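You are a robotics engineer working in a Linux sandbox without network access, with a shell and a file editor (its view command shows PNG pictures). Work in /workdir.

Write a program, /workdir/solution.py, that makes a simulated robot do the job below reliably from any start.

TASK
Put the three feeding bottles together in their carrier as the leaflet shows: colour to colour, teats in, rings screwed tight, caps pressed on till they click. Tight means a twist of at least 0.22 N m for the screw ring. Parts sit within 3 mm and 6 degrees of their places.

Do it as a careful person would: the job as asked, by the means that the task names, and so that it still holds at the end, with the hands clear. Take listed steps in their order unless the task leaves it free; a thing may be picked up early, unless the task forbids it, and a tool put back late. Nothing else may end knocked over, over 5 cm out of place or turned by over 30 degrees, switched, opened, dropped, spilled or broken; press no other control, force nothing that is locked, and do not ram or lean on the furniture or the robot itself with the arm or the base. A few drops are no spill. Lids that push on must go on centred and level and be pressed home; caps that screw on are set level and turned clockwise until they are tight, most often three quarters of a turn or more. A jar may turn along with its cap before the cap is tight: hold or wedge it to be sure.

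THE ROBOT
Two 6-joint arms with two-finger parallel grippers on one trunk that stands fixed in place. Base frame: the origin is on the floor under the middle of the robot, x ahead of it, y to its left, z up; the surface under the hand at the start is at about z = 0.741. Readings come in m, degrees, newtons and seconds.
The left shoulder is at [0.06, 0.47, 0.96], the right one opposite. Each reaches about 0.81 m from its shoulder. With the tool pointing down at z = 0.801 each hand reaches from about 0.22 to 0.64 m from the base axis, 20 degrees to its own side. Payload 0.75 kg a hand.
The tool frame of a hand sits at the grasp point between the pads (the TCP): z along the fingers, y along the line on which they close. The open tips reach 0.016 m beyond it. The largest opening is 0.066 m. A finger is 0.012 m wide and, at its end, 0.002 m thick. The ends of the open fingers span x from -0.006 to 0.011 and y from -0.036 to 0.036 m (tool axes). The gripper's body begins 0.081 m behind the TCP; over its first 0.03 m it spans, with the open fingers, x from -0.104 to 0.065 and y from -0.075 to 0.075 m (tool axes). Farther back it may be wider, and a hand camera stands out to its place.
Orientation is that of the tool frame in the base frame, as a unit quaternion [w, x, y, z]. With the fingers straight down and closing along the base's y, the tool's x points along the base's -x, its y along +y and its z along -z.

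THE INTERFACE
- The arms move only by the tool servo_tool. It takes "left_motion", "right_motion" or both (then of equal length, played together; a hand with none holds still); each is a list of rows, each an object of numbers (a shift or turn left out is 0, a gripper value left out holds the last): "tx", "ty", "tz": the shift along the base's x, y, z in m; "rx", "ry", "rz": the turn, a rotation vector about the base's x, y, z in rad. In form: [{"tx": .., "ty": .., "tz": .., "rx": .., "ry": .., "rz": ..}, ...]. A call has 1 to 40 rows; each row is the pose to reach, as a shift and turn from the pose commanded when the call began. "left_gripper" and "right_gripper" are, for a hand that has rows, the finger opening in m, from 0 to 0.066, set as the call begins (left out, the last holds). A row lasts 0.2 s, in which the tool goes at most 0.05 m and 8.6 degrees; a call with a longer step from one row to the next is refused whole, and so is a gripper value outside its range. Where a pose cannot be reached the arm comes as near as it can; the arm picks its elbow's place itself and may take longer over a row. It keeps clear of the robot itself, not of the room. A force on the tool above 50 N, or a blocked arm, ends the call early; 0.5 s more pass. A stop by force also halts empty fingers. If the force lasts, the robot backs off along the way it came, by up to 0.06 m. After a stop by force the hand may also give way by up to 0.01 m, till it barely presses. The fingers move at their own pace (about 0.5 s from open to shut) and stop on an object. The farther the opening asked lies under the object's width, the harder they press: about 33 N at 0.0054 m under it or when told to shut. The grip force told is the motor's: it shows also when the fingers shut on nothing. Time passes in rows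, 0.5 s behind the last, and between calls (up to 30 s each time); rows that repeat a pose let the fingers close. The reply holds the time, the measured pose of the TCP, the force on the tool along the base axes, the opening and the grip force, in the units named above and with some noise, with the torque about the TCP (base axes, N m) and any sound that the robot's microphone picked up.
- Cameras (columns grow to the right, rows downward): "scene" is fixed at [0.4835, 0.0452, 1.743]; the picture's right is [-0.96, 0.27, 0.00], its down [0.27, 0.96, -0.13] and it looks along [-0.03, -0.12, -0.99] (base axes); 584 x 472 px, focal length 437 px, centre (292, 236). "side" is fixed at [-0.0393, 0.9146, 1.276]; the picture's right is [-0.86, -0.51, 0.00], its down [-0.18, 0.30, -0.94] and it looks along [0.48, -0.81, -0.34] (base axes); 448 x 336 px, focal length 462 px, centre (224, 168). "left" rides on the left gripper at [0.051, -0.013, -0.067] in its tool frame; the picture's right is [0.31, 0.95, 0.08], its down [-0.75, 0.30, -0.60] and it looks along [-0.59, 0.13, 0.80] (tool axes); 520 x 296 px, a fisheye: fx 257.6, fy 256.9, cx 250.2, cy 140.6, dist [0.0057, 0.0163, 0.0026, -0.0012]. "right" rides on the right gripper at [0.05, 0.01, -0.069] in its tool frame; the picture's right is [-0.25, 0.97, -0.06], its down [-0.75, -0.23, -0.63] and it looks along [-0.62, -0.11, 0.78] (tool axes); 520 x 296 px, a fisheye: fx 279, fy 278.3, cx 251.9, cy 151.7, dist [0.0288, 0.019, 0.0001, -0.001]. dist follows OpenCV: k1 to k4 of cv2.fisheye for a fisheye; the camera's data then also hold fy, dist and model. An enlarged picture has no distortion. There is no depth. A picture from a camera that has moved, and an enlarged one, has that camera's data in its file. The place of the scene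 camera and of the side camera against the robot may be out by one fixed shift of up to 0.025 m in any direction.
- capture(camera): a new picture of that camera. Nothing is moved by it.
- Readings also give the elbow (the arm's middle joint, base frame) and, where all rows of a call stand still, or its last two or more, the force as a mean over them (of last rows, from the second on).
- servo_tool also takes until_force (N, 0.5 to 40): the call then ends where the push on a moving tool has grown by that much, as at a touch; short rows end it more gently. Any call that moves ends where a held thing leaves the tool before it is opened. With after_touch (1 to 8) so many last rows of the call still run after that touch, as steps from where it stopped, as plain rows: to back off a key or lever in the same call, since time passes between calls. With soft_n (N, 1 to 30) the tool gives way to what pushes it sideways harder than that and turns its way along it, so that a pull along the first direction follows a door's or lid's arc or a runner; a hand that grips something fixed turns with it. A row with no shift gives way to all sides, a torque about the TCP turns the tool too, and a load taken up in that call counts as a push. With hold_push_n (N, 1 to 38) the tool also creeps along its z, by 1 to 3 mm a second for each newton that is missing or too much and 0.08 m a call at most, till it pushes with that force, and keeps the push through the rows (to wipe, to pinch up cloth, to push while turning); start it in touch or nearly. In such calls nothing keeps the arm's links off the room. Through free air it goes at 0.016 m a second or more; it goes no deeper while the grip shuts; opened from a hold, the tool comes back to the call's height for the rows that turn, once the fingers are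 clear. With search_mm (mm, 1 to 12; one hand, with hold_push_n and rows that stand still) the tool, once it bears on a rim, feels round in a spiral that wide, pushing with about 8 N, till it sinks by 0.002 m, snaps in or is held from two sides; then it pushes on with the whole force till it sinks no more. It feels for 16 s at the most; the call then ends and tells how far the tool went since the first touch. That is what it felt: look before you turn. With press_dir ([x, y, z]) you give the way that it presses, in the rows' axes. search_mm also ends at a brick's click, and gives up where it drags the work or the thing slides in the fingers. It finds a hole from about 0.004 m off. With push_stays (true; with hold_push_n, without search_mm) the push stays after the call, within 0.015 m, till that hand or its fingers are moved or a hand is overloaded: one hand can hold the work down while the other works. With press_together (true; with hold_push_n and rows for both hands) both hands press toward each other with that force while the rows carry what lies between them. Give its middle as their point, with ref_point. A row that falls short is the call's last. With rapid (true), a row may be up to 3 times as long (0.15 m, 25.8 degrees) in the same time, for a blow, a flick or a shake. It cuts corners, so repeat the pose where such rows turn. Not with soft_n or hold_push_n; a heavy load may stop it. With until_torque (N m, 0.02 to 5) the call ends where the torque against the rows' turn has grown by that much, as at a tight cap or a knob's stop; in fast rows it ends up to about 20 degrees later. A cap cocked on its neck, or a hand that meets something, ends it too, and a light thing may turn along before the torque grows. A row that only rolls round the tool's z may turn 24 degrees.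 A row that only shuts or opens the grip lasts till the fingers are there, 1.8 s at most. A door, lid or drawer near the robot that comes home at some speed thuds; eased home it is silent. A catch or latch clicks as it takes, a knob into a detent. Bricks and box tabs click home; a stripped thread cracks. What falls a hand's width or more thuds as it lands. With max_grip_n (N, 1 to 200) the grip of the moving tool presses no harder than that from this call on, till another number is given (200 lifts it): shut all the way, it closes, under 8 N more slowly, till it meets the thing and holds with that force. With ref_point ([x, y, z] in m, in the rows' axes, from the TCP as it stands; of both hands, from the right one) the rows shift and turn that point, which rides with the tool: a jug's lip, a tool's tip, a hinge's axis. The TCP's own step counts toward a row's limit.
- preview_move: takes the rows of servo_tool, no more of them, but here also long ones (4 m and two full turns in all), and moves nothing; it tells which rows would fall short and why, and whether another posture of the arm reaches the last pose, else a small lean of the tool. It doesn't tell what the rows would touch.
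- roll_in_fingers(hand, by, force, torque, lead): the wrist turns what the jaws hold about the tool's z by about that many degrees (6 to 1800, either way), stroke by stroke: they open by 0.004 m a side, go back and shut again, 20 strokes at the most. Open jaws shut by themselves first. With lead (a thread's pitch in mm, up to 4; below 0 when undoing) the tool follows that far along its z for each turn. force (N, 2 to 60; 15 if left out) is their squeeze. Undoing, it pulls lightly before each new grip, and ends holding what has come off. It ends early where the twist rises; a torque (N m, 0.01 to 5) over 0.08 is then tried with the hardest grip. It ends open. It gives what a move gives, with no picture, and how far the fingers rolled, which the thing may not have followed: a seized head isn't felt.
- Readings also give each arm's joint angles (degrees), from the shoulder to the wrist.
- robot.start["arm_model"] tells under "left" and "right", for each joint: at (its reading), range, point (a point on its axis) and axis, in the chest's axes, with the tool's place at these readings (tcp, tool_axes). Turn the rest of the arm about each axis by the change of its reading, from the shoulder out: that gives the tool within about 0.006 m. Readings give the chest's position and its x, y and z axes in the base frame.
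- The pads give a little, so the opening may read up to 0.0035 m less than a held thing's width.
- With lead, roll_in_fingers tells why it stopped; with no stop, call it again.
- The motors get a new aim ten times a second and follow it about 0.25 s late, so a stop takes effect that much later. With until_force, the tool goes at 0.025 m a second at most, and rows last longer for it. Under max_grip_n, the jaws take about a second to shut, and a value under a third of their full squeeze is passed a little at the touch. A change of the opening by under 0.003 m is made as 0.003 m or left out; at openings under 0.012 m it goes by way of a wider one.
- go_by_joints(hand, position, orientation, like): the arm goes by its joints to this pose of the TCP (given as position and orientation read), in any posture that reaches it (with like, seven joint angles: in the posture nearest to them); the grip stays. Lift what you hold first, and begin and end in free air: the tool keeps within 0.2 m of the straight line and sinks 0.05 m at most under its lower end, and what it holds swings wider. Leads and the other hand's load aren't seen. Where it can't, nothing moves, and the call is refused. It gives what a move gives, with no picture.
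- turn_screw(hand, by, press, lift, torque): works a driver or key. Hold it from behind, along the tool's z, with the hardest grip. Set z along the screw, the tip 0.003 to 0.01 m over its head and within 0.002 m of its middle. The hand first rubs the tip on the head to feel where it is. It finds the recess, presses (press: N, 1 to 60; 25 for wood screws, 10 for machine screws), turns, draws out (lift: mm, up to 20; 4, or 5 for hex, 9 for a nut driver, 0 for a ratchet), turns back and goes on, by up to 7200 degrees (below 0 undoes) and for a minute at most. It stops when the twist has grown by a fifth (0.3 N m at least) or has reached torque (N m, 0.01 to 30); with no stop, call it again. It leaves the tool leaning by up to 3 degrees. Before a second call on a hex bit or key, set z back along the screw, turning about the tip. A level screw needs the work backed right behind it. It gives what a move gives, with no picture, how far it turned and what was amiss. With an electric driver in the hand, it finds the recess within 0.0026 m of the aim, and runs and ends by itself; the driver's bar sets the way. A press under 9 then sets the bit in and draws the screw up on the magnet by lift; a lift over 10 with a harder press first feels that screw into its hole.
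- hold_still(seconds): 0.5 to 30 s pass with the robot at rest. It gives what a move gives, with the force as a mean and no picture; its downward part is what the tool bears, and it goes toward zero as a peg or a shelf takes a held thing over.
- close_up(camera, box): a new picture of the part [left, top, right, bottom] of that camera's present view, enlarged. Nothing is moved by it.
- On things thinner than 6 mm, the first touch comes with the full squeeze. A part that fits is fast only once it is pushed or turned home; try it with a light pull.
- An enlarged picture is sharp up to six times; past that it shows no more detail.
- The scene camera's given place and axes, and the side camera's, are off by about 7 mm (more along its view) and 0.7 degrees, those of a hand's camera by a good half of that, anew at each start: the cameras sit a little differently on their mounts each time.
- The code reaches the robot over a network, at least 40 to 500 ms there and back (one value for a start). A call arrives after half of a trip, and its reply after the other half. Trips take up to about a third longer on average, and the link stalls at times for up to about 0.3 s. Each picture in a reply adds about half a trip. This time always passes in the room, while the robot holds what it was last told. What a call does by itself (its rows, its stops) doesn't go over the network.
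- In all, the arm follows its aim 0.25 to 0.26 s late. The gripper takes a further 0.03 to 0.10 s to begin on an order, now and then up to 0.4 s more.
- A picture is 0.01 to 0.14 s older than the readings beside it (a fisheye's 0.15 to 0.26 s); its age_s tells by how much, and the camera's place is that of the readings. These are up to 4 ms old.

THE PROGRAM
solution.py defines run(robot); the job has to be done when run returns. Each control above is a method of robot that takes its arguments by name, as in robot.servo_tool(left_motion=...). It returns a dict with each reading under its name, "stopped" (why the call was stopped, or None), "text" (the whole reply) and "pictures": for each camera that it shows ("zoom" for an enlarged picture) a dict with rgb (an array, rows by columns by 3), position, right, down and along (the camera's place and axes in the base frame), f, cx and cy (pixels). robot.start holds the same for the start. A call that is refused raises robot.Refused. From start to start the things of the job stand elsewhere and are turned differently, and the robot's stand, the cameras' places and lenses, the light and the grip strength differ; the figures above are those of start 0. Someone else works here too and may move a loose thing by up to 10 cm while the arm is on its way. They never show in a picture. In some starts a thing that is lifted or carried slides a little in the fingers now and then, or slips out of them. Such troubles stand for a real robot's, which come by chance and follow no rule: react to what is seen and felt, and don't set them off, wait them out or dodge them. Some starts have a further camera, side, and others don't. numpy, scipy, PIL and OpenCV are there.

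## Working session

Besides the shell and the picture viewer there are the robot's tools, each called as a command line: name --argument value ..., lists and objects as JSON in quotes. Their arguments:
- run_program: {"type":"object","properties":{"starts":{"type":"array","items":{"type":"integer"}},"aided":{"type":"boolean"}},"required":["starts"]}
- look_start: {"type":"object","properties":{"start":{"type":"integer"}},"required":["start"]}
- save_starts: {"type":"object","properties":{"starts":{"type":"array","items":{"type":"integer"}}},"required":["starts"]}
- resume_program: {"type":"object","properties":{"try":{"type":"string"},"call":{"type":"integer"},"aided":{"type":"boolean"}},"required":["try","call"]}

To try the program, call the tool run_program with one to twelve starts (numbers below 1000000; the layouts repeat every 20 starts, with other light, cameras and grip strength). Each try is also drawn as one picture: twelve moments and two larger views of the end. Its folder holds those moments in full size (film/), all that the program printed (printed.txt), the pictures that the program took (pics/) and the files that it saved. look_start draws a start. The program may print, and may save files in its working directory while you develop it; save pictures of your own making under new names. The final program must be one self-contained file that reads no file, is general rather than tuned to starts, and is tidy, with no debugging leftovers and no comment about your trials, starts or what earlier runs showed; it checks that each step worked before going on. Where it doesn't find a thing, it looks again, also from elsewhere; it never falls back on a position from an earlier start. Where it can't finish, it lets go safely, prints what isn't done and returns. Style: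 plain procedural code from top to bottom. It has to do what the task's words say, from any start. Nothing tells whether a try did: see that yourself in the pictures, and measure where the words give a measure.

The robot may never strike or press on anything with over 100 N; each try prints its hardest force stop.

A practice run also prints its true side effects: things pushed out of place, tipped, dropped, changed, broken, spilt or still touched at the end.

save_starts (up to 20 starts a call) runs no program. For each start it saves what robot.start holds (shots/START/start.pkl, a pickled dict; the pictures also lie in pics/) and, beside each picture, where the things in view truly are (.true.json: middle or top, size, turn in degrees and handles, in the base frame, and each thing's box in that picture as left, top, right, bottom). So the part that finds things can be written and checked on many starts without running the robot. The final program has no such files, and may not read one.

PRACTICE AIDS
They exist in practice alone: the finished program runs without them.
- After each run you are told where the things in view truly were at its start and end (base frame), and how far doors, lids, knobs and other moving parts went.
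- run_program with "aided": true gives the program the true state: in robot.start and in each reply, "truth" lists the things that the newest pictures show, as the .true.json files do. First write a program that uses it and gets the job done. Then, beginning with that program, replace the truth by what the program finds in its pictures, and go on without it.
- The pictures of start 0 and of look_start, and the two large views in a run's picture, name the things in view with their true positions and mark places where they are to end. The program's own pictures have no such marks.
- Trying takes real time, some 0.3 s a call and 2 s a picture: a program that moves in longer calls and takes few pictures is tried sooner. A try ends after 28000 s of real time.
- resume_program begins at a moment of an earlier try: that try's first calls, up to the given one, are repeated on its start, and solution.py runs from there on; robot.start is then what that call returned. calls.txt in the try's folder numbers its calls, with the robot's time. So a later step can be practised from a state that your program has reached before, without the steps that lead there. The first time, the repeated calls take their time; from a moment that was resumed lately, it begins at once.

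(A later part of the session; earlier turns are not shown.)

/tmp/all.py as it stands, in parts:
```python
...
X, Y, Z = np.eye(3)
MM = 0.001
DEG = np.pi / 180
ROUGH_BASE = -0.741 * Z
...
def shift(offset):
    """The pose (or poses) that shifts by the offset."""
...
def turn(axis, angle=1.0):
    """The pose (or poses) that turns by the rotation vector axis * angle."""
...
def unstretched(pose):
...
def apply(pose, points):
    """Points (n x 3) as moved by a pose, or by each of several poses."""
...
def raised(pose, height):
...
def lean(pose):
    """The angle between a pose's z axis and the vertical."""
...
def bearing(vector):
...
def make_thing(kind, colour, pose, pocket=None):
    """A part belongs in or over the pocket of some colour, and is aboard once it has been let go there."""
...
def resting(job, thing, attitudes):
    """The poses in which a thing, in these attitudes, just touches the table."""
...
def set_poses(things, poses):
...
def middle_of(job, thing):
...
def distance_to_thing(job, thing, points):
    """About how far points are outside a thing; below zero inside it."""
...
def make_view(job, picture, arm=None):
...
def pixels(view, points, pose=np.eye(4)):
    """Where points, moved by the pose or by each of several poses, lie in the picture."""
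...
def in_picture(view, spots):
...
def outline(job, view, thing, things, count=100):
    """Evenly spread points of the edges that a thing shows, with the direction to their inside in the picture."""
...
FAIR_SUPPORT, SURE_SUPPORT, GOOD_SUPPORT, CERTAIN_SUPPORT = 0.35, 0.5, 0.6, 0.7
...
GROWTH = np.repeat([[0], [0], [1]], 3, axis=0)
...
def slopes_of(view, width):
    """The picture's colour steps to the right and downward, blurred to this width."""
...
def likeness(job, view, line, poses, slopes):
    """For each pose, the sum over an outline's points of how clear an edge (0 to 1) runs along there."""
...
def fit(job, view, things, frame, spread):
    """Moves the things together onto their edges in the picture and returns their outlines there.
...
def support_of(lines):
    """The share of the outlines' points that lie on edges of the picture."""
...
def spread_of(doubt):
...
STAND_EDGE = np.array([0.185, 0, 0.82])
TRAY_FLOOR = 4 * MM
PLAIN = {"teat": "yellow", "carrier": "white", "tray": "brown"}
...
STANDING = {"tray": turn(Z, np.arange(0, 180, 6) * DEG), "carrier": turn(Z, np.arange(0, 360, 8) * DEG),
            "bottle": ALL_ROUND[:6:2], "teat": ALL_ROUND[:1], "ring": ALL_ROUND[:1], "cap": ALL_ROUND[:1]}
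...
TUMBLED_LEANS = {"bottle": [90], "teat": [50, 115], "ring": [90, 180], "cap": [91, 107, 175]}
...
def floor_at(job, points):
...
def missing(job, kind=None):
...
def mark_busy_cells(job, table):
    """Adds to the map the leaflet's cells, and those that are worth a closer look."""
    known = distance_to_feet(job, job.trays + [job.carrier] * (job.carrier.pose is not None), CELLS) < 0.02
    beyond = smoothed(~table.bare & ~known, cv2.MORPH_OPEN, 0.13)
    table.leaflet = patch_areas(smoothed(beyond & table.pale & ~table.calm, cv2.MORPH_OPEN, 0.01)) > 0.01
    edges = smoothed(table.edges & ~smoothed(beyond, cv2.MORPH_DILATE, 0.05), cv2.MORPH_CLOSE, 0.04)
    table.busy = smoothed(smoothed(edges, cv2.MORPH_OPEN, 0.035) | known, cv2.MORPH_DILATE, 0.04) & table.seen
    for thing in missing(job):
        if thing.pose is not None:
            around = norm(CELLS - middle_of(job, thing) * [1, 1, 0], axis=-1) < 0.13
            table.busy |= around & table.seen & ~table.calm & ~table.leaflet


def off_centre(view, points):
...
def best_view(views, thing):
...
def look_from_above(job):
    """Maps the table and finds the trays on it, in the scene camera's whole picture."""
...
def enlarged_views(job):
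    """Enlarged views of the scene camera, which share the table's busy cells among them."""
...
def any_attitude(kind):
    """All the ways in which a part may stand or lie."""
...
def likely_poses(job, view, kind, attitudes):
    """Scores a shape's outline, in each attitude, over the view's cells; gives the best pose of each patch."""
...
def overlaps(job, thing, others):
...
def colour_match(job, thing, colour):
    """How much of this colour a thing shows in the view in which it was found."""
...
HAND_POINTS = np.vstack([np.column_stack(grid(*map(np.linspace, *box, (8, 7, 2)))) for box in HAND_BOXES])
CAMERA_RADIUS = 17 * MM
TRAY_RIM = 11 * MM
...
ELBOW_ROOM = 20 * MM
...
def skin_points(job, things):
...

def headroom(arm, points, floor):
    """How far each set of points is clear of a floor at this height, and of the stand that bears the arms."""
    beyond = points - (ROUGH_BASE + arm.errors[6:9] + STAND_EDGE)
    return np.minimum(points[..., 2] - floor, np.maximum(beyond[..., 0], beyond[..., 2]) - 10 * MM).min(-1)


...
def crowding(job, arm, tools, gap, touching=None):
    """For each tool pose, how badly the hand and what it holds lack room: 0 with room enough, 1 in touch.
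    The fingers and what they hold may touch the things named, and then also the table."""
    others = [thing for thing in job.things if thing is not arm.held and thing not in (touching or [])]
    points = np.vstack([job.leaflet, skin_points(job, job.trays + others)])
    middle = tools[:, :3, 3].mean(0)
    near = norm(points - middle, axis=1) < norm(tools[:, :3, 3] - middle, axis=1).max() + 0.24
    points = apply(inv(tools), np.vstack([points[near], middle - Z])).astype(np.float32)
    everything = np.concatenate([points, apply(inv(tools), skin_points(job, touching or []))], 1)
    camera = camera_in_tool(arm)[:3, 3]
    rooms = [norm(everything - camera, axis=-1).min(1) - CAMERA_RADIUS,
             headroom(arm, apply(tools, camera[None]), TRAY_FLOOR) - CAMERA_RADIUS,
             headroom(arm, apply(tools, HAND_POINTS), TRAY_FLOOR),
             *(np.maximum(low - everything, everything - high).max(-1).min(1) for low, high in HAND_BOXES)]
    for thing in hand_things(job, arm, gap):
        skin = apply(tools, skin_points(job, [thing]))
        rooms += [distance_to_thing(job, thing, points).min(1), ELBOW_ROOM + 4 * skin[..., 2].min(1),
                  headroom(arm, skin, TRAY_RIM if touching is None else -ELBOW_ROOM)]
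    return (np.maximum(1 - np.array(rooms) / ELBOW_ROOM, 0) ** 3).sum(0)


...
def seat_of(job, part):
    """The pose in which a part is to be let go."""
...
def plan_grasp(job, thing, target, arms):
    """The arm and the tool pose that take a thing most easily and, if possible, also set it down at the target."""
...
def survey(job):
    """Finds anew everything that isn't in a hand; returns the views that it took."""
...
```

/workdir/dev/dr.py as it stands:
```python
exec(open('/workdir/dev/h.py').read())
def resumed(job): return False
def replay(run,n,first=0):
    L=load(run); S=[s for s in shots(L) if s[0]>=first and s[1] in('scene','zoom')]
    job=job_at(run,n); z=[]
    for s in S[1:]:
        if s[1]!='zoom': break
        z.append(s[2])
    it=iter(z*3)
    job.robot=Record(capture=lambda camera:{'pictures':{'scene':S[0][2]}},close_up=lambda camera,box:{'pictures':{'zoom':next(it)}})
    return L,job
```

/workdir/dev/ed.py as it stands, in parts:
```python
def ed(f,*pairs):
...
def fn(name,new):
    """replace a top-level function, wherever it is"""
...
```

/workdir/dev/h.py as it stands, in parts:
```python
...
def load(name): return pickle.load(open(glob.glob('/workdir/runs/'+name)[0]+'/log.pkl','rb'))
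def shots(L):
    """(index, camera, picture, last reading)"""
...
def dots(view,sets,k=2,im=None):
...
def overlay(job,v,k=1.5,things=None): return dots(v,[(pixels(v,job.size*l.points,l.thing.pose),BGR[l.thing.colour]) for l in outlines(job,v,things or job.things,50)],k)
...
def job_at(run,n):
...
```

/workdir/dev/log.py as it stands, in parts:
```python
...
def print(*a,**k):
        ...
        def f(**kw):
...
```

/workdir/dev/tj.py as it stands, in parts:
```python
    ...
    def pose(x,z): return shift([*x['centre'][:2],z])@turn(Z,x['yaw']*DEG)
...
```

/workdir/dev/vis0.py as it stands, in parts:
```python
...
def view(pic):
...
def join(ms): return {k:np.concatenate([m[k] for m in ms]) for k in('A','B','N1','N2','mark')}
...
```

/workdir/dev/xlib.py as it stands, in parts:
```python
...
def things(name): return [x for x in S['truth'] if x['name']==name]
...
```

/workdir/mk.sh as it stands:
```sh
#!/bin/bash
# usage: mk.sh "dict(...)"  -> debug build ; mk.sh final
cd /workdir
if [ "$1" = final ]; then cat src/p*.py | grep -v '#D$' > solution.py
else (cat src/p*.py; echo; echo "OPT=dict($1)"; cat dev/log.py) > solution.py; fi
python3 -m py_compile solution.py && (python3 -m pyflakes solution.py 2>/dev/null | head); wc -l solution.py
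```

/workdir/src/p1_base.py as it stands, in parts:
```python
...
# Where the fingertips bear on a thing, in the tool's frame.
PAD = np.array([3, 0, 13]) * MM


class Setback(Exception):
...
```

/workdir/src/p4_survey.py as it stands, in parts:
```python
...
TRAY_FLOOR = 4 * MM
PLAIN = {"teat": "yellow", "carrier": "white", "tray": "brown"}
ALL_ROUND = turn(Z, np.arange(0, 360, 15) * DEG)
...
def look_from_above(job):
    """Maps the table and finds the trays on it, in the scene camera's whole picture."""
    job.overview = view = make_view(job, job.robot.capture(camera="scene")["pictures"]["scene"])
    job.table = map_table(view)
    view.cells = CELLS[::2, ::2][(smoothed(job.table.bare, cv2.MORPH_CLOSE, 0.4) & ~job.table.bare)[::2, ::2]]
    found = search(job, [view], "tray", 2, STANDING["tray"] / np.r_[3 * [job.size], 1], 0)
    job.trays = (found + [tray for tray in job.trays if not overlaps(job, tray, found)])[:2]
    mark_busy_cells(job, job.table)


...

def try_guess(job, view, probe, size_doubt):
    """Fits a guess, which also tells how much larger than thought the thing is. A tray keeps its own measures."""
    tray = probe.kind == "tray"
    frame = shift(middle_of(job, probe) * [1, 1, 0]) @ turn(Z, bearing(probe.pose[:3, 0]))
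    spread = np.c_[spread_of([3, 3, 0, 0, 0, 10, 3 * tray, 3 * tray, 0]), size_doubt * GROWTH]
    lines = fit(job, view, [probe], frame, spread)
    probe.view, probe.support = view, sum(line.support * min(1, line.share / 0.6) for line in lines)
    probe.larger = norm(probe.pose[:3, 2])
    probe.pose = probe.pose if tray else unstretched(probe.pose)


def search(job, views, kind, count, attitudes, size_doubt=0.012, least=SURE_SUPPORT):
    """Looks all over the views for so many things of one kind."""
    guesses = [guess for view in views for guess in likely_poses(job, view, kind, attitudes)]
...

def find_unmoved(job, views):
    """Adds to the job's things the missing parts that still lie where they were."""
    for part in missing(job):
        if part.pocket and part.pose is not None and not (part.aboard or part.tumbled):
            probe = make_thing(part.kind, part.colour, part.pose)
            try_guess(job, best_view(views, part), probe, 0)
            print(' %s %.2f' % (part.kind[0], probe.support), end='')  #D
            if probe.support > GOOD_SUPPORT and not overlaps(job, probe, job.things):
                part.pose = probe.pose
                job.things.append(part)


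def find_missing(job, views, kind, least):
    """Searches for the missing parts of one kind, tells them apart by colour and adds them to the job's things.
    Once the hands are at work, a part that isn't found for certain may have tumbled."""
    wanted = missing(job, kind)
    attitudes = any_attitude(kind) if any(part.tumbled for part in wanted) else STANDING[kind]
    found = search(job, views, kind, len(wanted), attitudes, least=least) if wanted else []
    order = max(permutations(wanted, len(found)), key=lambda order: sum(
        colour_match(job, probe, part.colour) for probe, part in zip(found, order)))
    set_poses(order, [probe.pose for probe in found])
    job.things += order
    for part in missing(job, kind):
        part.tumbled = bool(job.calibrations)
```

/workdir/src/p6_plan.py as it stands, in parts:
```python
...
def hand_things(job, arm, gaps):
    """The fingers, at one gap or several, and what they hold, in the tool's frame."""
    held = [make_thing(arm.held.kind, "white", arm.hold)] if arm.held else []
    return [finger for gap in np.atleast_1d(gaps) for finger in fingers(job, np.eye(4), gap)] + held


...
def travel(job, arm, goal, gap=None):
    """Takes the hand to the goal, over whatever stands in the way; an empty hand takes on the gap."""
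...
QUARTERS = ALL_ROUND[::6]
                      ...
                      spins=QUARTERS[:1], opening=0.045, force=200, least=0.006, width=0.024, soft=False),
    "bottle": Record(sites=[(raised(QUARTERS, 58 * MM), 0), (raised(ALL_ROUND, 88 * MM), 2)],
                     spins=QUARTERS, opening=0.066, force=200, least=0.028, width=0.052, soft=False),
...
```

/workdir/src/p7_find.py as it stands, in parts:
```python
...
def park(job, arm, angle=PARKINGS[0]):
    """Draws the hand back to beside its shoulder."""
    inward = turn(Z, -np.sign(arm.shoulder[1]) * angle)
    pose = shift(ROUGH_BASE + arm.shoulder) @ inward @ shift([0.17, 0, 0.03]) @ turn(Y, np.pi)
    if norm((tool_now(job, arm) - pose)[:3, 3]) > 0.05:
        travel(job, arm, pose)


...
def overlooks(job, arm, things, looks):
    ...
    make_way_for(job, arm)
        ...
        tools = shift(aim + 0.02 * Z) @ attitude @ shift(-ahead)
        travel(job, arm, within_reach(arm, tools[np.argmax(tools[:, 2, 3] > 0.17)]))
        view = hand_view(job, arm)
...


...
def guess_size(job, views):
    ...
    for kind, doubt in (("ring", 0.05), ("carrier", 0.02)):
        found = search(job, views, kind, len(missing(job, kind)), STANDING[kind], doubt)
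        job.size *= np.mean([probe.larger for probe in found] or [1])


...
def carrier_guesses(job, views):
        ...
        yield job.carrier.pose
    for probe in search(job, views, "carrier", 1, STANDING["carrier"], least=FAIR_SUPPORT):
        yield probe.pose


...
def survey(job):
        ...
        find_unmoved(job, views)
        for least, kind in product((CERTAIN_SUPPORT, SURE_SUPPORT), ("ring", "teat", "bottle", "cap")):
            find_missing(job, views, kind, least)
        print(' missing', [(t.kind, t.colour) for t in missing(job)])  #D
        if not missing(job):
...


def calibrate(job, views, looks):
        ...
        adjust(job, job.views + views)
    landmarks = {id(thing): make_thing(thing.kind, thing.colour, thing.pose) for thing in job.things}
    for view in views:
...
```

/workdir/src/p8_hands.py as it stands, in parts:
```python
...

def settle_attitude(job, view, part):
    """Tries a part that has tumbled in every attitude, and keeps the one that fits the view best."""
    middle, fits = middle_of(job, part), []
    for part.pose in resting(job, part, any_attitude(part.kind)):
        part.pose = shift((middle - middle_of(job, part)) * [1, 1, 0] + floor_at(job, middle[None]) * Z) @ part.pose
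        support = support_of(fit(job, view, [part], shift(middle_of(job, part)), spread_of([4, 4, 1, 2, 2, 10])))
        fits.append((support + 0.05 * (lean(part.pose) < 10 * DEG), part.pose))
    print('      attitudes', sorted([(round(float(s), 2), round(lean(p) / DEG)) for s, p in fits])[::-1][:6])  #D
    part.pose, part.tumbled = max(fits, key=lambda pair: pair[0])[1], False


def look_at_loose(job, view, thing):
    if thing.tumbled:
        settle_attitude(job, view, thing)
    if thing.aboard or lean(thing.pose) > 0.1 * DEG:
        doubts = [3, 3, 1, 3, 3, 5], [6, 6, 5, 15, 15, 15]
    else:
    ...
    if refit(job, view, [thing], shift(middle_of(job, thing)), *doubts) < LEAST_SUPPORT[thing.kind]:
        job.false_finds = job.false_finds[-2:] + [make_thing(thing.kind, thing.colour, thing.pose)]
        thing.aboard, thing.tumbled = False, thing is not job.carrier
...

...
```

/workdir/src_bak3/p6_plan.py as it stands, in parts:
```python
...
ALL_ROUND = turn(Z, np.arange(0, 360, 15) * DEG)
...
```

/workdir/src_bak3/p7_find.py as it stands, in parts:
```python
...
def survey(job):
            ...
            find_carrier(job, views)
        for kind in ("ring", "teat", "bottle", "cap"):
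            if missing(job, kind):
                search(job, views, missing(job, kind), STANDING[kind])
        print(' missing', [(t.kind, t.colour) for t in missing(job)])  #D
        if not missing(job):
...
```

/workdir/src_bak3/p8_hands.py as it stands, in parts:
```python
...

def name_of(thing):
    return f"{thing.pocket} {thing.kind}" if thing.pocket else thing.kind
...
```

```bash
cd /workdir && python3 - <<'E'
exec(open('dev/h.py').read())
L=load('040_start219')
S=[s for s in shots(L) if 103<s[0]<170]
print([(s[0],s[1]) for s in S])
for i,s in enumerate([s for s in S if s[1]=='zoom'][:2]+[s for s in S if s[1]=='left'][:4]): cv2.imwrite(f'/tmp/d{i}.png',s[2]['rgb'][...,::-1])
E
python3 dev/mont.py v/a.png 3 0.9 /tmp/d[0-5].png
```

```text
[(104, 'scene'), (105, 'zoom'), (106, 'zoom'), (107, 'zoom'), (108, 'zoom'), (111, 'scene'), (112, 'zoom'), (113, 'zoom'), (114, 'zoom'), (115, 'zoom'), (118, 'scene'), (119, 'zoom'), (120, 'zoom'), (121, 'zoom'), (122, 'zoom'), (125, 'scene'), (126, 'zoom'), (127, 'zoom'), (128, 'zoom'), (129, 'zoom'), (131, 'left'), (133, 'left'), (135, 'left'), (137, 'left'), (139, 'left'), (141, 'left'), (143, 'left'), (145, 'left'), (148, 'right'), (150, 'right'), (152, 'right'), (154, 'right'), (156, 'right'), (158, 'right'), (160, 'right'), (162, 'right'), (164, 'right'), (166, 'right')]
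```

View /workdir/v/a.png

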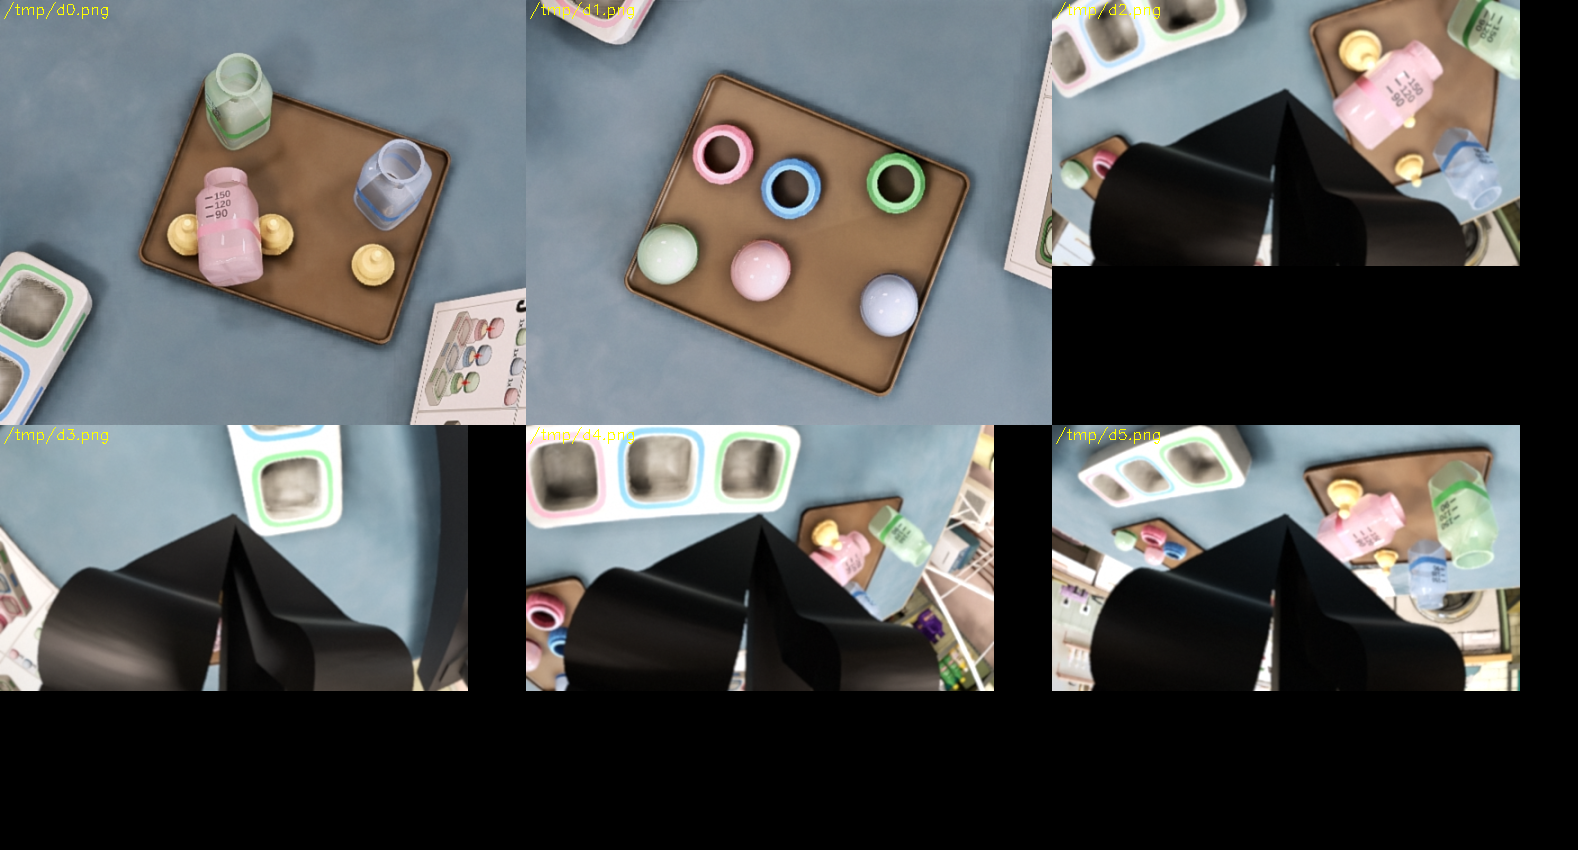

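```bash
cd /workdir && cat > dev/dr2.py <<'E'
exec(open('dev/dr.py').read())
L,job=replay('040_start219',162,103)
look_from_above(job); V=enlarged_views(job); v=V[0]
part=job.parts[0]
G=sorted([g for w in V for g in likely_poses(job,w,'bottle',any_attitude('bottle'))],key=lambda g:-g.score)
ims=[];n=0
for g in G:
    p=make_thing('bottle','pink',g.pose)
    if overlaps(job,p,job.things): continue
    n+=1
    if n>12: break
    out=[]
    for col in('white','pink'):
      for d in([3,3,0,0,0,10],[3,3,5,12,8,10],[4,4,8,20,12,10]):
        p=make_thing('bottle',col,g.pose)
        frame=shift(middle_of(job,p))@turn(Z,bearing(p.pose[:3,2]))
        l=fit(job,g.view,[p],frame,spread_of(d)); out.append(support_of(l))
    print('%.2f'%g.score,(middle_of(job,p)*1000).round(),round(lean(g.pose)/DEG),round(lean(p.pose)/DEG),np.round(out,2))
    if n<4: cv2.imwrite(f'/tmp/d{n}.png',overlay(job,g.view,2,[p])[300:700,300:700])
E
python3 dev/dr2.py; python3 dev/mont.py v/a.png 3 1 /tmp/d[1-3].png
```

```text
   tray 0.93#1 0.92#0 next 0.000.40 [ 594. -188.   56.] 0 3 [0.35 0.29 0.29 0.3  0.32 0.32]
0.39 [ 590. -195.   52.] 0 5 [0.2  0.27 0.29 0.2  0.24 0.24]
0.38 [ 509. -216.   48.] 0 2 [0.27 0.23 0.3  0.27 0.29 0.23]
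0.36 [ 439. -207.   54.] 0 7 [0.25 0.25 0.3  0.27 0.28 0.25]
0.36 [ 588. -191.   43.] 0 3 [0.34 0.26 0.29 0.26 0.24 0.3 ]
0.35 [ 503. -220.   49.] 0 6 [0.23 0.3  0.19 0.24 0.27 0.31]
0.35 [ 437. -208.   44.] 0 10 [0.19 0.27 0.27 0.2  0.29 0.25]
0.35 [ 502. -218.   55.] 0 4 [0.23 0.3  0.22 0.24 0.24 0.23]
0.34 [ 447. -204.   53.] 0 5 [0.23 0.31 0.3  0.21 0.26 0.24]
0.31 [486. 194.  34.] 90 98 [0.23 0.57 0.31 0.23 0.7  0.69]
0.30 [487. 190.  34.] 90 92 [0.29 0.26 0.29 0.29 0.28 0.28]
0.28 [324.  81.  50.] 0 2 [0.19 0.23 0.27 0.21 0.26 0.21]
```

View /workdir/v/a.png

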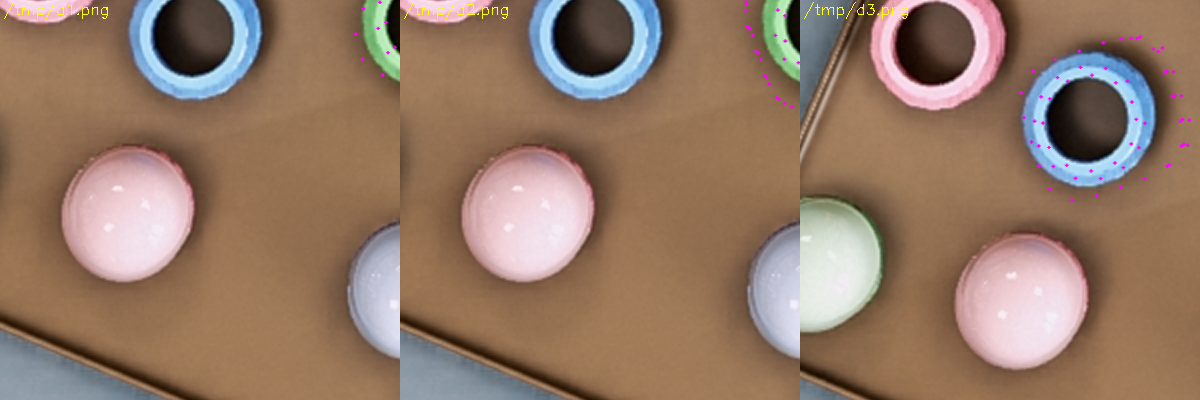

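```bash
cd /workdir && python3 - <<'E'
import sys; sys.path.insert(0,'dev')
from ed import *
fn('likely_poses','''
def unexplained(job, view):
    """A mask of the picture without the things that have been found."""
    mask = np.ones(view.lab.shape, np.float32)
    for thing in job.things:
        spots = pixels(view, job.size * thing.shape.starts, thing.pose)
        if in_picture(view, spots).any():
            cv2.fillConvexPoly(mask, cv2.convexHull(spots.astype(np.int32)), (0, 0, 0))
    return cv2.erode(mask, None, iterations=4)


def likely_poses(job, view, pattern):
    """Scores a shape's outline, in each attitude, over the view's cells; gives the best pose of each patch."""
    eye, probe, tray = view.pose[:3, 3], copy_of(pattern, None), pattern.kind == "tray"
    attitudes = any_attitude(probe.kind) if probe.tumbled else STANDING[probe.kind] / np.r_[3 * [job.size ** tray], 1]
    slopes = unexplained(job, view) ** (not tray) * slopes_of(
        view, max(probe.shape.radius / 35, (2 + probe.tumbled) * MM) * view.focus[0] / eye[2])
    patches = np.floor(view.cells / max(0.045, probe.shape.radius)) @ [1, 1000, 0]
    for patch, probe.pose in product(np.unique(patches), resting(job, probe, attitudes)):
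        middle = middle_of(job, probe)
        cells = view.cells[patches == patch]
        places = cells + (eye - cells) * middle[2] / eye[2] - middle
        poses = shift(places + np.outer(floor_at(job, places + middle) * (not tray), Z)) @ probe.pose
        probe.pose = poses[len(poses) // 2]
        line = outline(job, view, probe, [probe], 32 + 8 * len(probe.shape.marks))
        if line.share > 0.4:
            scores = likeness(job, view, line, poses, slopes) / len(line.points)
            yield Record(score=scores.max(), pose=poses[scores.argmax()], view=view)
''')
fn('try_guess','''
def try_guess(job, view, probe, size_doubt):
    """Fits a guess, which also tells how much larger than thought the thing is. A tray keeps its own measures,
    and a part that has tumbled may lean on something."""
    tray = probe.kind == "tray"
    frame = shift(middle_of(job, probe) * [1, 1, probe.tumbled]) @ turn(Z, bearing(probe.pose[:3, 1]))
    doubt = [3, 3, 5, 9, 12, 10, 0, 0, 0] if probe.tumbled else [3, 3, 0, 0, 0, 10, 3 * tray, 3 * tray, 0]
    lines = fit(job, view, [probe], frame, np.c_[spread_of(doubt), size_doubt * GROWTH])
    probe.view, probe.support = view, sum(line.support * min(1, line.share / 0.6) for line in lines)
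    probe.larger = norm(probe.pose[:3, 2])
    probe.pose = probe.pose if tray else unstretched(probe.pose)
    return probe
''')
fn('search','''
def search(job, views, pattern, count, size_doubt, least=SURE_SUPPORT):
    """Looks all over the views for so many things like the pattern."""
    guesses = [guess for view in views for guess in likely_poses(job, view, pattern)]
    taken, tried, found = job.things * (pattern.kind != "tray"), [], []
    for guess in sorted(guesses, key=lambda guess: -guess.score):
        probe = copy_of(pattern, guess.pose)
        certain = [other for other in tried if other.support > CERTAIN_SUPPORT]
        if len(certain) == count or len(tried) == 15 * count + 25 * probe.tumbled:
            break
        if not overlaps(job, probe, taken + certain) and overlaps(job, probe, tried) < 3 + 12 * probe.tumbled:
            tried.append(try_guess(job, guess.view, probe, size_doubt))
    for probe in sorted(tried, key=lambda probe: -probe.support):
        probe.ok = not overlaps(job, probe, found)  #D
        ruled_out = found + job.false_finds * bool(probe.support < CERTAIN_SUPPORT and probe.kind in TUMBLED_LEANS)
        if len(found) < count and probe.support > least and not overlaps(job, probe, ruled_out):
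            found.append(probe)
    print('  ', pattern.kind, ' '.join('%.2f#%d' % (p.support, tried.index(p)) for p in found), 'next %.2f' % max([p.support for p in tried if p.ok and not any(p is f for f in found)] + [0]), end='')  #D
    return found
''')
fn('find_unmoved','''
def find_unmoved(job, views):
    """Adds to the job's things the missing parts that still lie where they were."""
    for part in missing(job):
        if part.pocket and part.pose is not None and not (part.aboard or part.tumbled):
            probe = try_guess(job, best_view(views, part), copy_of(part, part.pose), 0)
            print(' %s %.2f' % (part.kind[0], probe.support), end='')  #D
            if probe.support > GOOD_SUPPORT and not overlaps(job, probe, job.things):
                part.pose = probe.pose
                job.things.append(part)
''')
fn('find_missing','''
def find_missing(job, views, wanted):
    """Searches for missing parts of one kind, tells them apart by colour and adds them to the job's things.
    Once the hands are at work, a part that isn't found may have tumbled."""
    kind = wanted[0].kind
    pattern = make_thing(kind, PLAIN.get(kind, "white") if wanted[1:] else wanted[0].colour, None)
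    pattern.tumbled = any(part.tumbled for part in wanted)
    found = search(job, views, pattern, len(wanted), 0 if job.calibrations else 0.012)
    order = max(permutations(wanted, len(found)), key=lambda order: sum(
        colour_match(job, probe, part.colour) for probe, part in zip(found, order)))
    set_poses(order, [probe.pose for probe in found])
    job.things += order
    for part in wanted:
        part.tumbled = pattern.tumbled or bool(job.calibrations and part not in order)
''')
ed('p4','''search(job, [view], "tray", 2, STANDING["tray"] / np.r_[3 * [job.size], 1], 0)''','''search(job, [view], make_thing("tray", "brown", None), 2, 0)''',
'''PLAIN = {"teat": "yellow", "carrier": "white", "tray": "brown"}''','''PLAIN = {"teat": "yellow"}''')
ed('p2','''def name_of(thing):''','''def copy_of(thing, pose):
    return Record(**{**vars(thing), "identity": object(), "pose": pose})


def name_of(thing):''')
ed('p7','''search(job, views, kind, len(missing(job, kind)), STANDING[kind], doubt)''','''search(job, views, make_thing(kind, "white", None), len(missing(job, kind)), doubt)''',
'''search(job, views, "carrier", 1, STANDING["carrier"], least=FAIR_SUPPORT)''','''search(job, views, job.carrier, 1, 0.012, FAIR_SUPPORT)''',
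'''        for least, kind in product((CERTAIN_SUPPORT, SURE_SUPPORT), ("ring", "teat", "bottle", "cap")):
            find_missing(job, views, kind, least)
''','''        for kind in ("ring", "teat", "bottle", "cap"):
            if missing(job, kind):
                find_missing(job, views, missing(job, kind))
''',
'''tools[np.argmax(tools[:, 2, 3] > 0.17)]))''','''tools[np.argmax(tools[:, 2, 3] > 0.17)]), WIDE_OPEN)''',
'''        travel(job, arm, pose)''','''        travel(job, arm, pose, WIDE_OPEN)''')
ed('p1','''PAD = np.array([3, 0, 13]) * MM
''','''PAD = np.array([3, 0, 13]) * MM
WIDE_OPEN = 0.066
''')
import re
for f in('src/p6_plan.py','src/p8_hands.py','src/p9_job.py'):
    s=open(f).read(); open(f,'w').write(s.replace('0.066','WIDE_OPEN'))
fn('settle_attitude','''
def settle_attitude(job, view, part):
    """Tries a part that has tumbled in every attitude, and keeps the one that fits the view best."""
    middle, poses = middle_of(job, part), resting(job, part, any_attitude(part.kind))
    offsets = (middle - apply(poses, job.size * part.shape.height / 2 * Z[None])[:, 0]) * [1, 1, 0]
    job.things.remove(part)
    probes = [try_guess(job, view, copy_of(part, pose), 0)
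              for pose in [part.pose, *shift(offsets + floor_at(job, middle[None]) * Z) @ poses]]
    job.things.append(part)
    print('      attitudes %.2f' % probes[0].support, sorted([(round(float(p.support), 2), round(lean(p.pose) / DEG)) for p in probes])[::-1][:6])  #D
    part.pose = max(probes, key=lambda probe: probe.support).pose
''')
ed('p8','''    if thing.tumbled:
        settle_attitude(job, view, thing)
''','''    if thing.tumbled:
        settle_attitude(job, view, thing)
        thing.tumbled = False
''','''[make_thing(thing.kind, thing.colour, thing.pose)]''','''[copy_of(thing, thing.pose)]''')
ed('p7','make_thing(thing.kind, thing.colour, thing.pose) for','copy_of(thing, thing.pose) for')
ed('p6','''make_thing(arm.held.kind, "white", arm.hold)''','copy_of(arm.held, arm.hold)',
'''(raised(QUARTERS, 58 * MM), 0), (raised(ALL_ROUND, 88 * MM), 2)],''','''(raised(QUARTERS, 58 * MM), 0), (raised(QUARTERS, 68 * MM), 0.5),
                            (raised(ALL_ROUND, 88 * MM), 2)],''')
E
cat > dev/dr2.py <<'E'
exec(open('dev/dr.py').read())
def looks_around(job):
    look_from_above(job); yield enlarged_views(job)
for seed in range(3):
    L,job=replay('040_start219',162,103); job.chance=np.random.default_rng(seed)
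    t=time.time(); V=survey(job); p=job.parts[0]; print(round(time.time()-t),middle_of(job,p)*1000,lean(p.pose)/DEG)
for run in('037','039','039'):
    n=min(int(f[-7:-4]) for f in glob.glob(f'runs/{run}_start219/job*.pkl'))
    L,job=replay(run+'_start219',n); robot=job.robot
    job=job_at('036_start219',426); job.robot=robot; job.false_finds=[]; job.chance=np.random.default_rng()
    for a in job.arms:
        if a.held: a.held.tumbled=True; a.held=None
    t=time.time(); V=survey(job); p=job.parts[8]; print(round(time.time()-t),middle_of(job,p)*1000,lean(p.pose)/DEG)
E
python3 dev/dr2.py
```

```text
   tray 0.93#1 0.91#0 next 0.00 b 0.86 b 0.91 t 0.98 t 0.66 t 0.61 r 0.94 r 0.97 r 0.97 c 0.83 c 0.85 c 0.85   bottle 0.64#0 next 0.40 missing []
9 [486.08 193.87  32.59] 98.41693677451839
   tray 0.93#1 0.91#0 next 0.00 b 0.86 b 0.91 t 0.98 t 0.66 t 0.62 r 0.94 r 0.97 r 0.97 c 0.83 c 0.85 c 0.85   bottle 0.69#12 next 0.39 missing []
9 [485.87 194.25  31.39] 98.30286698964392
   tray 0.93#1 0.91#0 next 0.00 b 0.86 b 0.91 t 0.98 t 0.66 t 0.61 r 0.94 r 0.97 r 0.97 c 0.83 c 0.85 c 0.85   bottle 0.60#0 next 0.39 missing []
9 [485.74 194.28  31.87] 97.98207350311968
   tray 0.96#0 0.87#1 next 0.00 c 0.83 c 0.85 c 0.87   ring 0.96#0 next 0.00 missing []
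5 [501.21 -53.89  10.37] 1.641470763770951
   tray 0.96#0 0.87#1 next 0.00 c 0.81 c 0.85 c 0.84   ring 0.80#0 next 0.00 missing []
4 [ 636.4  -154.47   13.19] 11.766649612888985
   tray 0.96#0 0.86#1 next 0.00 c 0.81 c 0.85 c 0.84   ring 0.82#0 next 0.00 missing []
4 [ 636.37 -154.47   12.9 ] 11.81668393890605
```

```bash
cd /workdir && ./mk.sh "setbacks=3,drops=dict(bottle=1,teat=1,ring=1,cap=1),resume='/workdir/runs/040_start219/job102.pkl',survey=True,seed=2"; cat > dev/rec.sh <<'E'
#!/bin/bash
# condensed story of a run
for f in runs/$1*/out.txt; do echo "#### $f"; grep -E "^Setback|attitudes|grasp|set down|missing|^====|down \[|Traceback|Error|stopped: [a-z]" $f | sed -E 's/^.* ([a-z]+ [0-9.# ]*next [0-9.]+ missing.*)/  \1/; s/\[ *-?[0-9]+\. [-0-9. ]*\]$//; s/ +/ /g' | cut -c1-${2:-110} | uniq; done
E
chmod +x dev/rec.sh
```

```text
1930 solution.py
```

resume_program --try "040_start219" --call 102 --aided true

```text
start 219: the program ran to its end; ended at 417 s after 79 calls; force stops 0; side effects: none; picture: runs/041_start219/film.png
truly, at the start (base frame, m): bottle carrier middle [0.54, 0.027, 0.755], turned 18.0 degrees; feeding bottle middle [0.557, 0.288, 0.79], turned -21.0 degrees; bottle teat middle [0.456, 0.182, 0.762], turned 169.0 degrees; feeding bottle middle [0.631, 0.262, 0.79], turned -125.0 degrees; bottle teat middle [0.525, 0.195, 0.762], turned 65.0 degrees; feeding bottle middle [0.471, 0.307, 0.79], turned -45.0 degrees; bottle teat middle [0.633, 0.192, 0.762], turned -168.0 degrees; screw ring middle [0.434, -0.21, 0.751], turned 140.0 degrees; teat cap middle [0.493, -0.3, 0.759], turned 110.0 degrees; screw ring middle [0.502, -0.225, 0.751], turned 131.0 degrees; teat cap middle [0.612, -0.302, 0.759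], turned 59.0 degrees; screw ring middle [0.593, -0.198, 0.751], turned 125.0 degrees; teat cap middle [0.409, -0.306, 0.759], turned 89.0 degrees; bottle drying tray middle [0.547, 0.233, 0.742], turned -96.0 degrees; ring drying tray middle [0.518, -0.26, 0.742], turned -98.0 degrees
truly, at the end (base frame, m): bottle carrier middle [0.308, -0.01, 0.755], turned 75.0 degrees; feeding bottle middle [0.22, 0.201, 0.763], turned -173.0 degrees; bottle teat middle [0.452, 0.179, 0.762], turned 175.0 degrees; feeding bottle middle [0.631, 0.262, 0.79], turned -125.0 degrees; bottle teat middle [0.531, 0.198, 0.762], turned 75.0 degrees; feeding bottle middle [0.471, 0.307, 0.79], turned -45.0 degrees; bottle teat middle [0.633, 0.192, 0.762], turned -168.0 degrees; screw ring middle [0.434, -0.21, 0.751], turned 140.0 degrees; teat cap middle [0.493, -0.3, 0.759], turned 110.0 degrees; screw ring middle [0.502, -0.225, 0.751], turned 131.0 degrees; teat cap middle [0.612, -0.302, 0.759], turned 59.0 degrees; screw ring middle [0.593, -0.198, 0.751], turned 125.0 degrees; teat cap middle [0.409, -0.306, 0.759], turned 89.0 degrees; ring drying tray middle [0.518, -0.26, 0.742], turned -98.0 degrees
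Setback: no hand can get at the pink bottle
Setback: no hand can get at the pink bottle
Setback: no hand can get at the pink bottle
Not done: pink bottle, blue bottle, green bottle, pink teat, blue teat, green teat, pink ring, blue ring, green ring, pink cap, bl
cpu 55 s, calls 80
```

```bash
cd /workdir && dev/rec.sh 041; grep -A12 -m1 attitudes runs/041_start219/out.txt | cut -c1-150; cd runs/041_start219; python3 ../../dev/mont.py ../../v/a.png 3 0.8 $(ls f*.jpg | head -9)
```

```text
#### runs/041_start219/out.txt
 bottle 0.70#0 next 0.00 missing []
==== pink bottle call 108 t 259
 grasp left cost 5.77 tilt 14 strain 0.00 crowd 0.08 site 91 
 attitudes 0.66 [(0.66, 99), (0.66, 98), (0.65, 98), (0.6, 98), (0.58, 98), (0.55, 98)]
 grasp left cost 5.62 tilt 20 strain 0.00 crowd 0.14 site 91 
 set down at [280. 240. 27.] lean 90
 grasp left cost 0.67 tilt 48 strain 0.00 crowd 0.00 site 60 
Setback: TEST DROP pink bottle
 bottle 0.80#0 next 0.00 missing []
==== pink bottle call 151 t 343
 grasp left cost 26.42 tilt 56 strain 0.00 crowd 2.66 site 91 
Setback: no hand can get at the pink bottle
 bottle next 0.41 missing [('bottle', 'pink')]
 bottle 0.76#0 next 0.00 missing []
==== pink bottle call 163 t 369
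 grasp left cost 26.71 tilt 42 strain 0.00 crowd 3.36 site 91 
Setback: no hand can get at the pink bottle
 bottle next 0.40 missing [('bottle', 'pink')]
 bottle 0.77#0 next 0.00 missing []
==== pink bottle call 178 t 401
 grasp left cost 26.91 tilt 42 strain 0.00 crowd 3.39 site 91 
Setback: no hand can get at the pink bottle
      attitudes 0.66 [(0.66, 99), (0.66, 98), (0.65, 98), (0.6, 98), (0.58, 98), (0.55, 98)]
    #110 fit bottle sup 0.78 share 0.52 d[ 0.1 -0.   0.2 -0.1  0.1  0. ] E[-0.6  0.1  0. ] tilt 99/99 yaw -27
   grasp left cost 5.62 tilt 20 strain 0.00 crowd 0.14 site 91 [-35.  31. 105.  20.  25.  20.]
    #113 fit bottle sup 0.58 share 0.80 d[ 0.8 -0.1  0.1 -0.3  1.  -0.1] E[ 0.2 -0.   0.1] tilt 99/98 yaw -29
    #113 fit bottle sup 0.60 share 0.80 d[ 0.9 -0.2  0.1  0.3  0.8  0.3] E[ 0.3 -0.1  0.1] tilt 99/98 yaw -26
    #115 fit bottle sup 0.61 share 0.79 d[-0.4 -0.1 -0.2  0.8  0.2  0.4] E[-0.2 -0.1 -0.1] tilt 99/98 yaw -26
      [117]  off[ 0.   0.3 -1.1  0.1  0.3  0.3] F[-4.  3.  3.] T0.07 g66.0
      gap 42.8 force 31
    #120 fit held bottle sup 0.51 share 0.64 d[ 0.8 -0.1 -0.1  0.   0.8 -0. ] E[ 0.2 -0.1 -0.5] tilt 98/97 yaw -23
    #120 fit held bottle sup 0.52 share 0.64 d[ 1.  -0.1 -0.   0.1  1.  -0. ] E[ 0.1  0.  -0.5] tilt 98/96 yaw -22
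    #120 fit held bottle sup 0.52 share 0.64 d[ 1.  -0.1 -0.   0.2  1.  -0.7] E[ 0.2  0.  -0.5] tilt 98/96 yaw -22
   set down at [280. 240.  27.] lean 90
 (0.4 0.4 8.9|3) (0.0 -0.2 3.8|2) (0.2 0.2 2.1|16) (0.2 0.1 2.0|22) (0.4 0.1 2.0|31)
```

View /workdir/v/a.png

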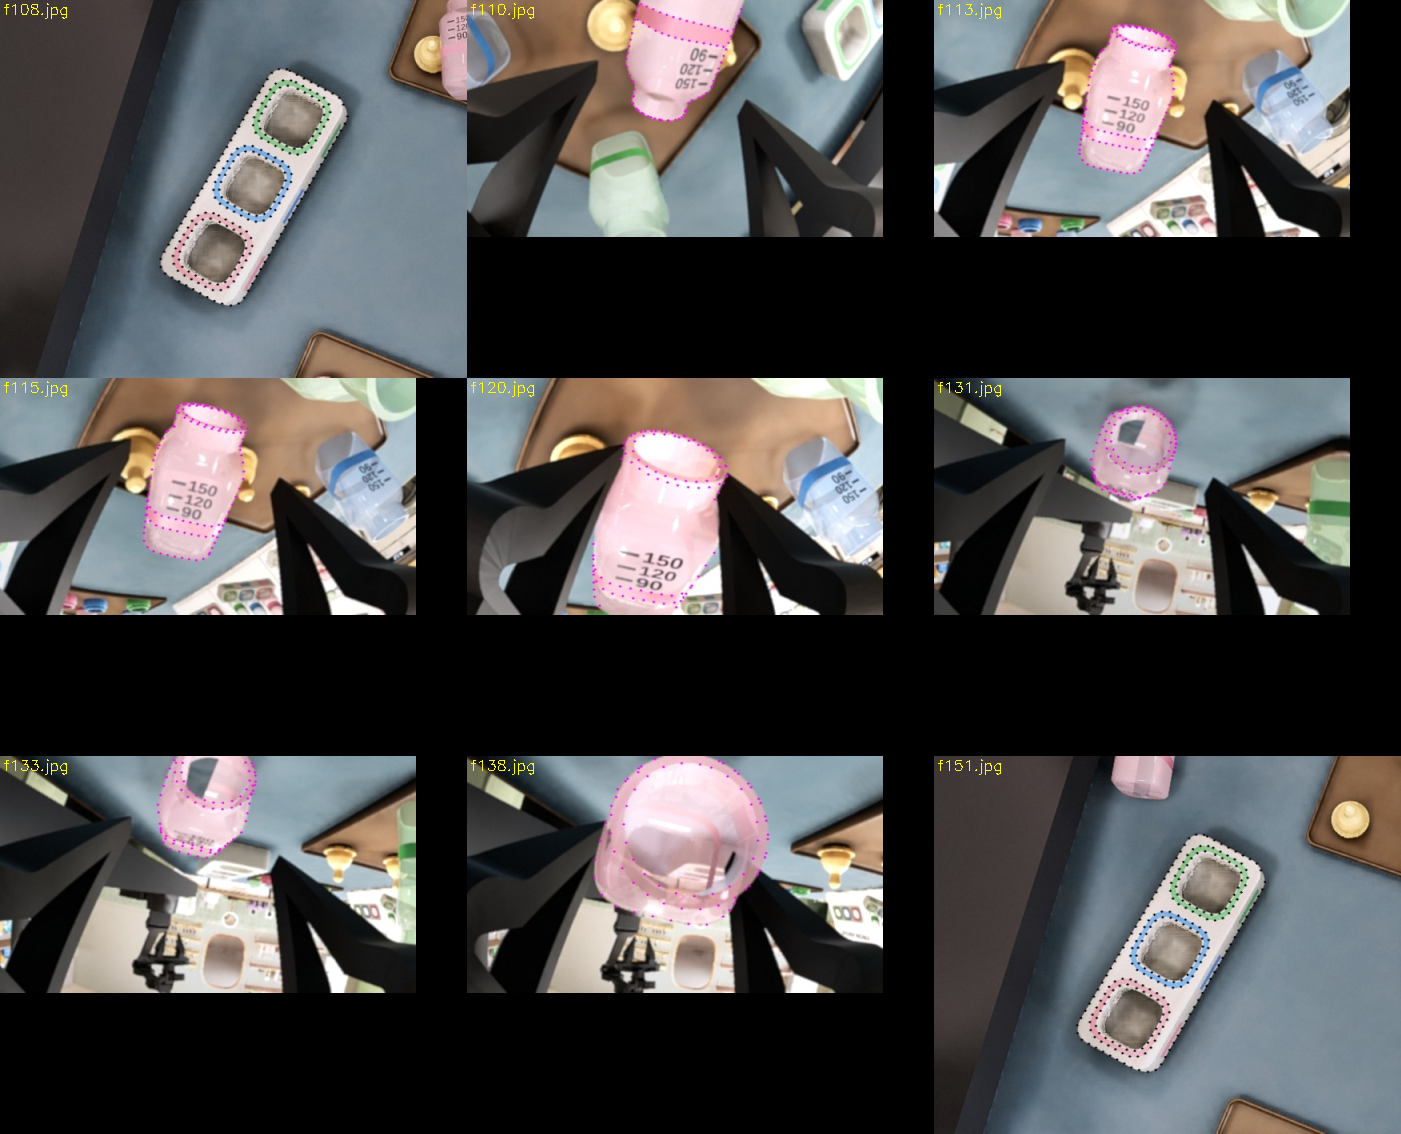

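```bash
cd /workdir && python3 - <<'E'
import sys; sys.path.insert(0,'dev')
from ed import *
fn('headroom','''
def headroom(arm, points):
    """How far each set of points is clear of the table, and of the stand that bears the arms."""
    beyond = points - (ROUGH_BASE + arm.errors[6:9] + STAND_EDGE)
    return np.minimum(points[..., 2], np.maximum(beyond[..., 0], beyond[..., 2]) - 6 * MM).min(-1)
''')
ed('p6','''             headroom(arm, apply(tools, camera[None]), TRAY_FLOOR) - CAMERA_RADIUS,
             headroom(arm, apply(tools, HAND_POINTS), TRAY_FLOOR),''','''             headroom(arm, apply(tools, camera[None])) - TRAY_FLOOR - CAMERA_RADIUS,
             headroom(arm, apply(tools, HAND_POINTS)) - TRAY_FLOOR,''',
'''        skin = apply(tools, skin_points(job, [thing]))
        rooms += [distance_to_thing(job, thing, points).min(1), ELBOW_ROOM + 4 * skin[..., 2].min(1),
                  headroom(arm, skin, TRAY_RIM if touching is None else -ELBOW_ROOM)]''',
'''        clear = headroom(arm, apply(tools, skin_points(job, [thing])))
        rooms += [distance_to_thing(job, thing, points).min(1),
                  clear - TRAY_RIM if touching is None else ELBOW_ROOM + 4 * clear]''')
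ed('p4','''    for thing in missing(job):
        if thing.pose is not None:
            around''','''    for thing in [job.carrier, *job.parts]:
        if thing.pose is not None and (thing.tumbled or thing not in job.things):
            around''')
E
cat > /tmp/f.py <<'E'
import re,glob,numpy as np
free=[];grow=[]
for f in glob.glob('runs/036*/out.txt'):
    for l in open(f):
        S=np.array([[float(x) for x in m] for m in re.findall(r'\((-?[\d.]+) (-?[\d.]+) (-?[\d.]+)\|(-?\d+)\)',l)])
        if len(S)>1:
            for i in range(len(S)-1):
                if S[i,2]-S[-1,2]>2: free.append((S[i,3],S[i,3]-S[0,3],S[i,2]-S[-1,2]))
            grow.append(S[:,3].max())
free=np.array(free); print(np.percentile(free[:,0],[1,50,90,99,100]),np.percentile(grow,[50,90,99,100])); print(free[free[:,0]>9])
E
python3 /tmp/f.py; python3 - <<'E'
exec(open('dev/h.py').read())
job=job_at('041_start219',151); p=job.parts[0]
a,t=plan_grasp(job,p,seat_of(job,p),job.arms); print(t)
E
```

```text
[-1.  2.  3.  4. 18.] [ 3.   11.   22.72 27.  ]
[[10.   8.   2.4]
 [10.   8.   2.5]
 [17.   0.  13.1]
 [18.   1.  12.3]]
   grasp left cost 12.97 tilt 41 strain 0.00 crowd 1.94 site 91 [ -36.   32.  119.  -29.   64. -112.]Traceback (most recent call last):
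  File "<stdin>", line 3, in <module>
  File "/tmp/all.py", line 1158, in plan_grasp
    raise Setback(f"no hand can get at the {name_of(thing)}")
Setback: no hand can get at the pink bottle
```

```bash
cd /workdir && python3 - <<'E'
exec(open('dev/h.py').read())
job=job_at('041_start219',151); p=job.parts[0]; L=load('041_start219')
print(middle_of(job,p),[a.errors[6:9] for a in job.arms],job.size)
ims=[]
for s in shots(L):
    if 44<s[0]<50 and s[1]=='zoom':
        v=make_view(job,s[2])
        if off_centre(v,p.pose[None,:3,3])<.45:
            ys=np.linspace(-.3,.5,120)
            ims.append(dots(v,[(pixels(v,np.c_[0*ys+x,ys,0*ys+z]),c) for x,z,c in((.185,0,(0,0,255)),(.185,.079,(0,255,0)),(.175,0,(255,0,0)))],1.5,overlay(job,v,1.5,[p])))
cv2.imwrite('v/a.png',ims[0])
E
```

```text
[0.22 0.2  0.03] [array([0., 0., 0.]), array([-0., -0.,  0.])] 1.0329381388670407
```

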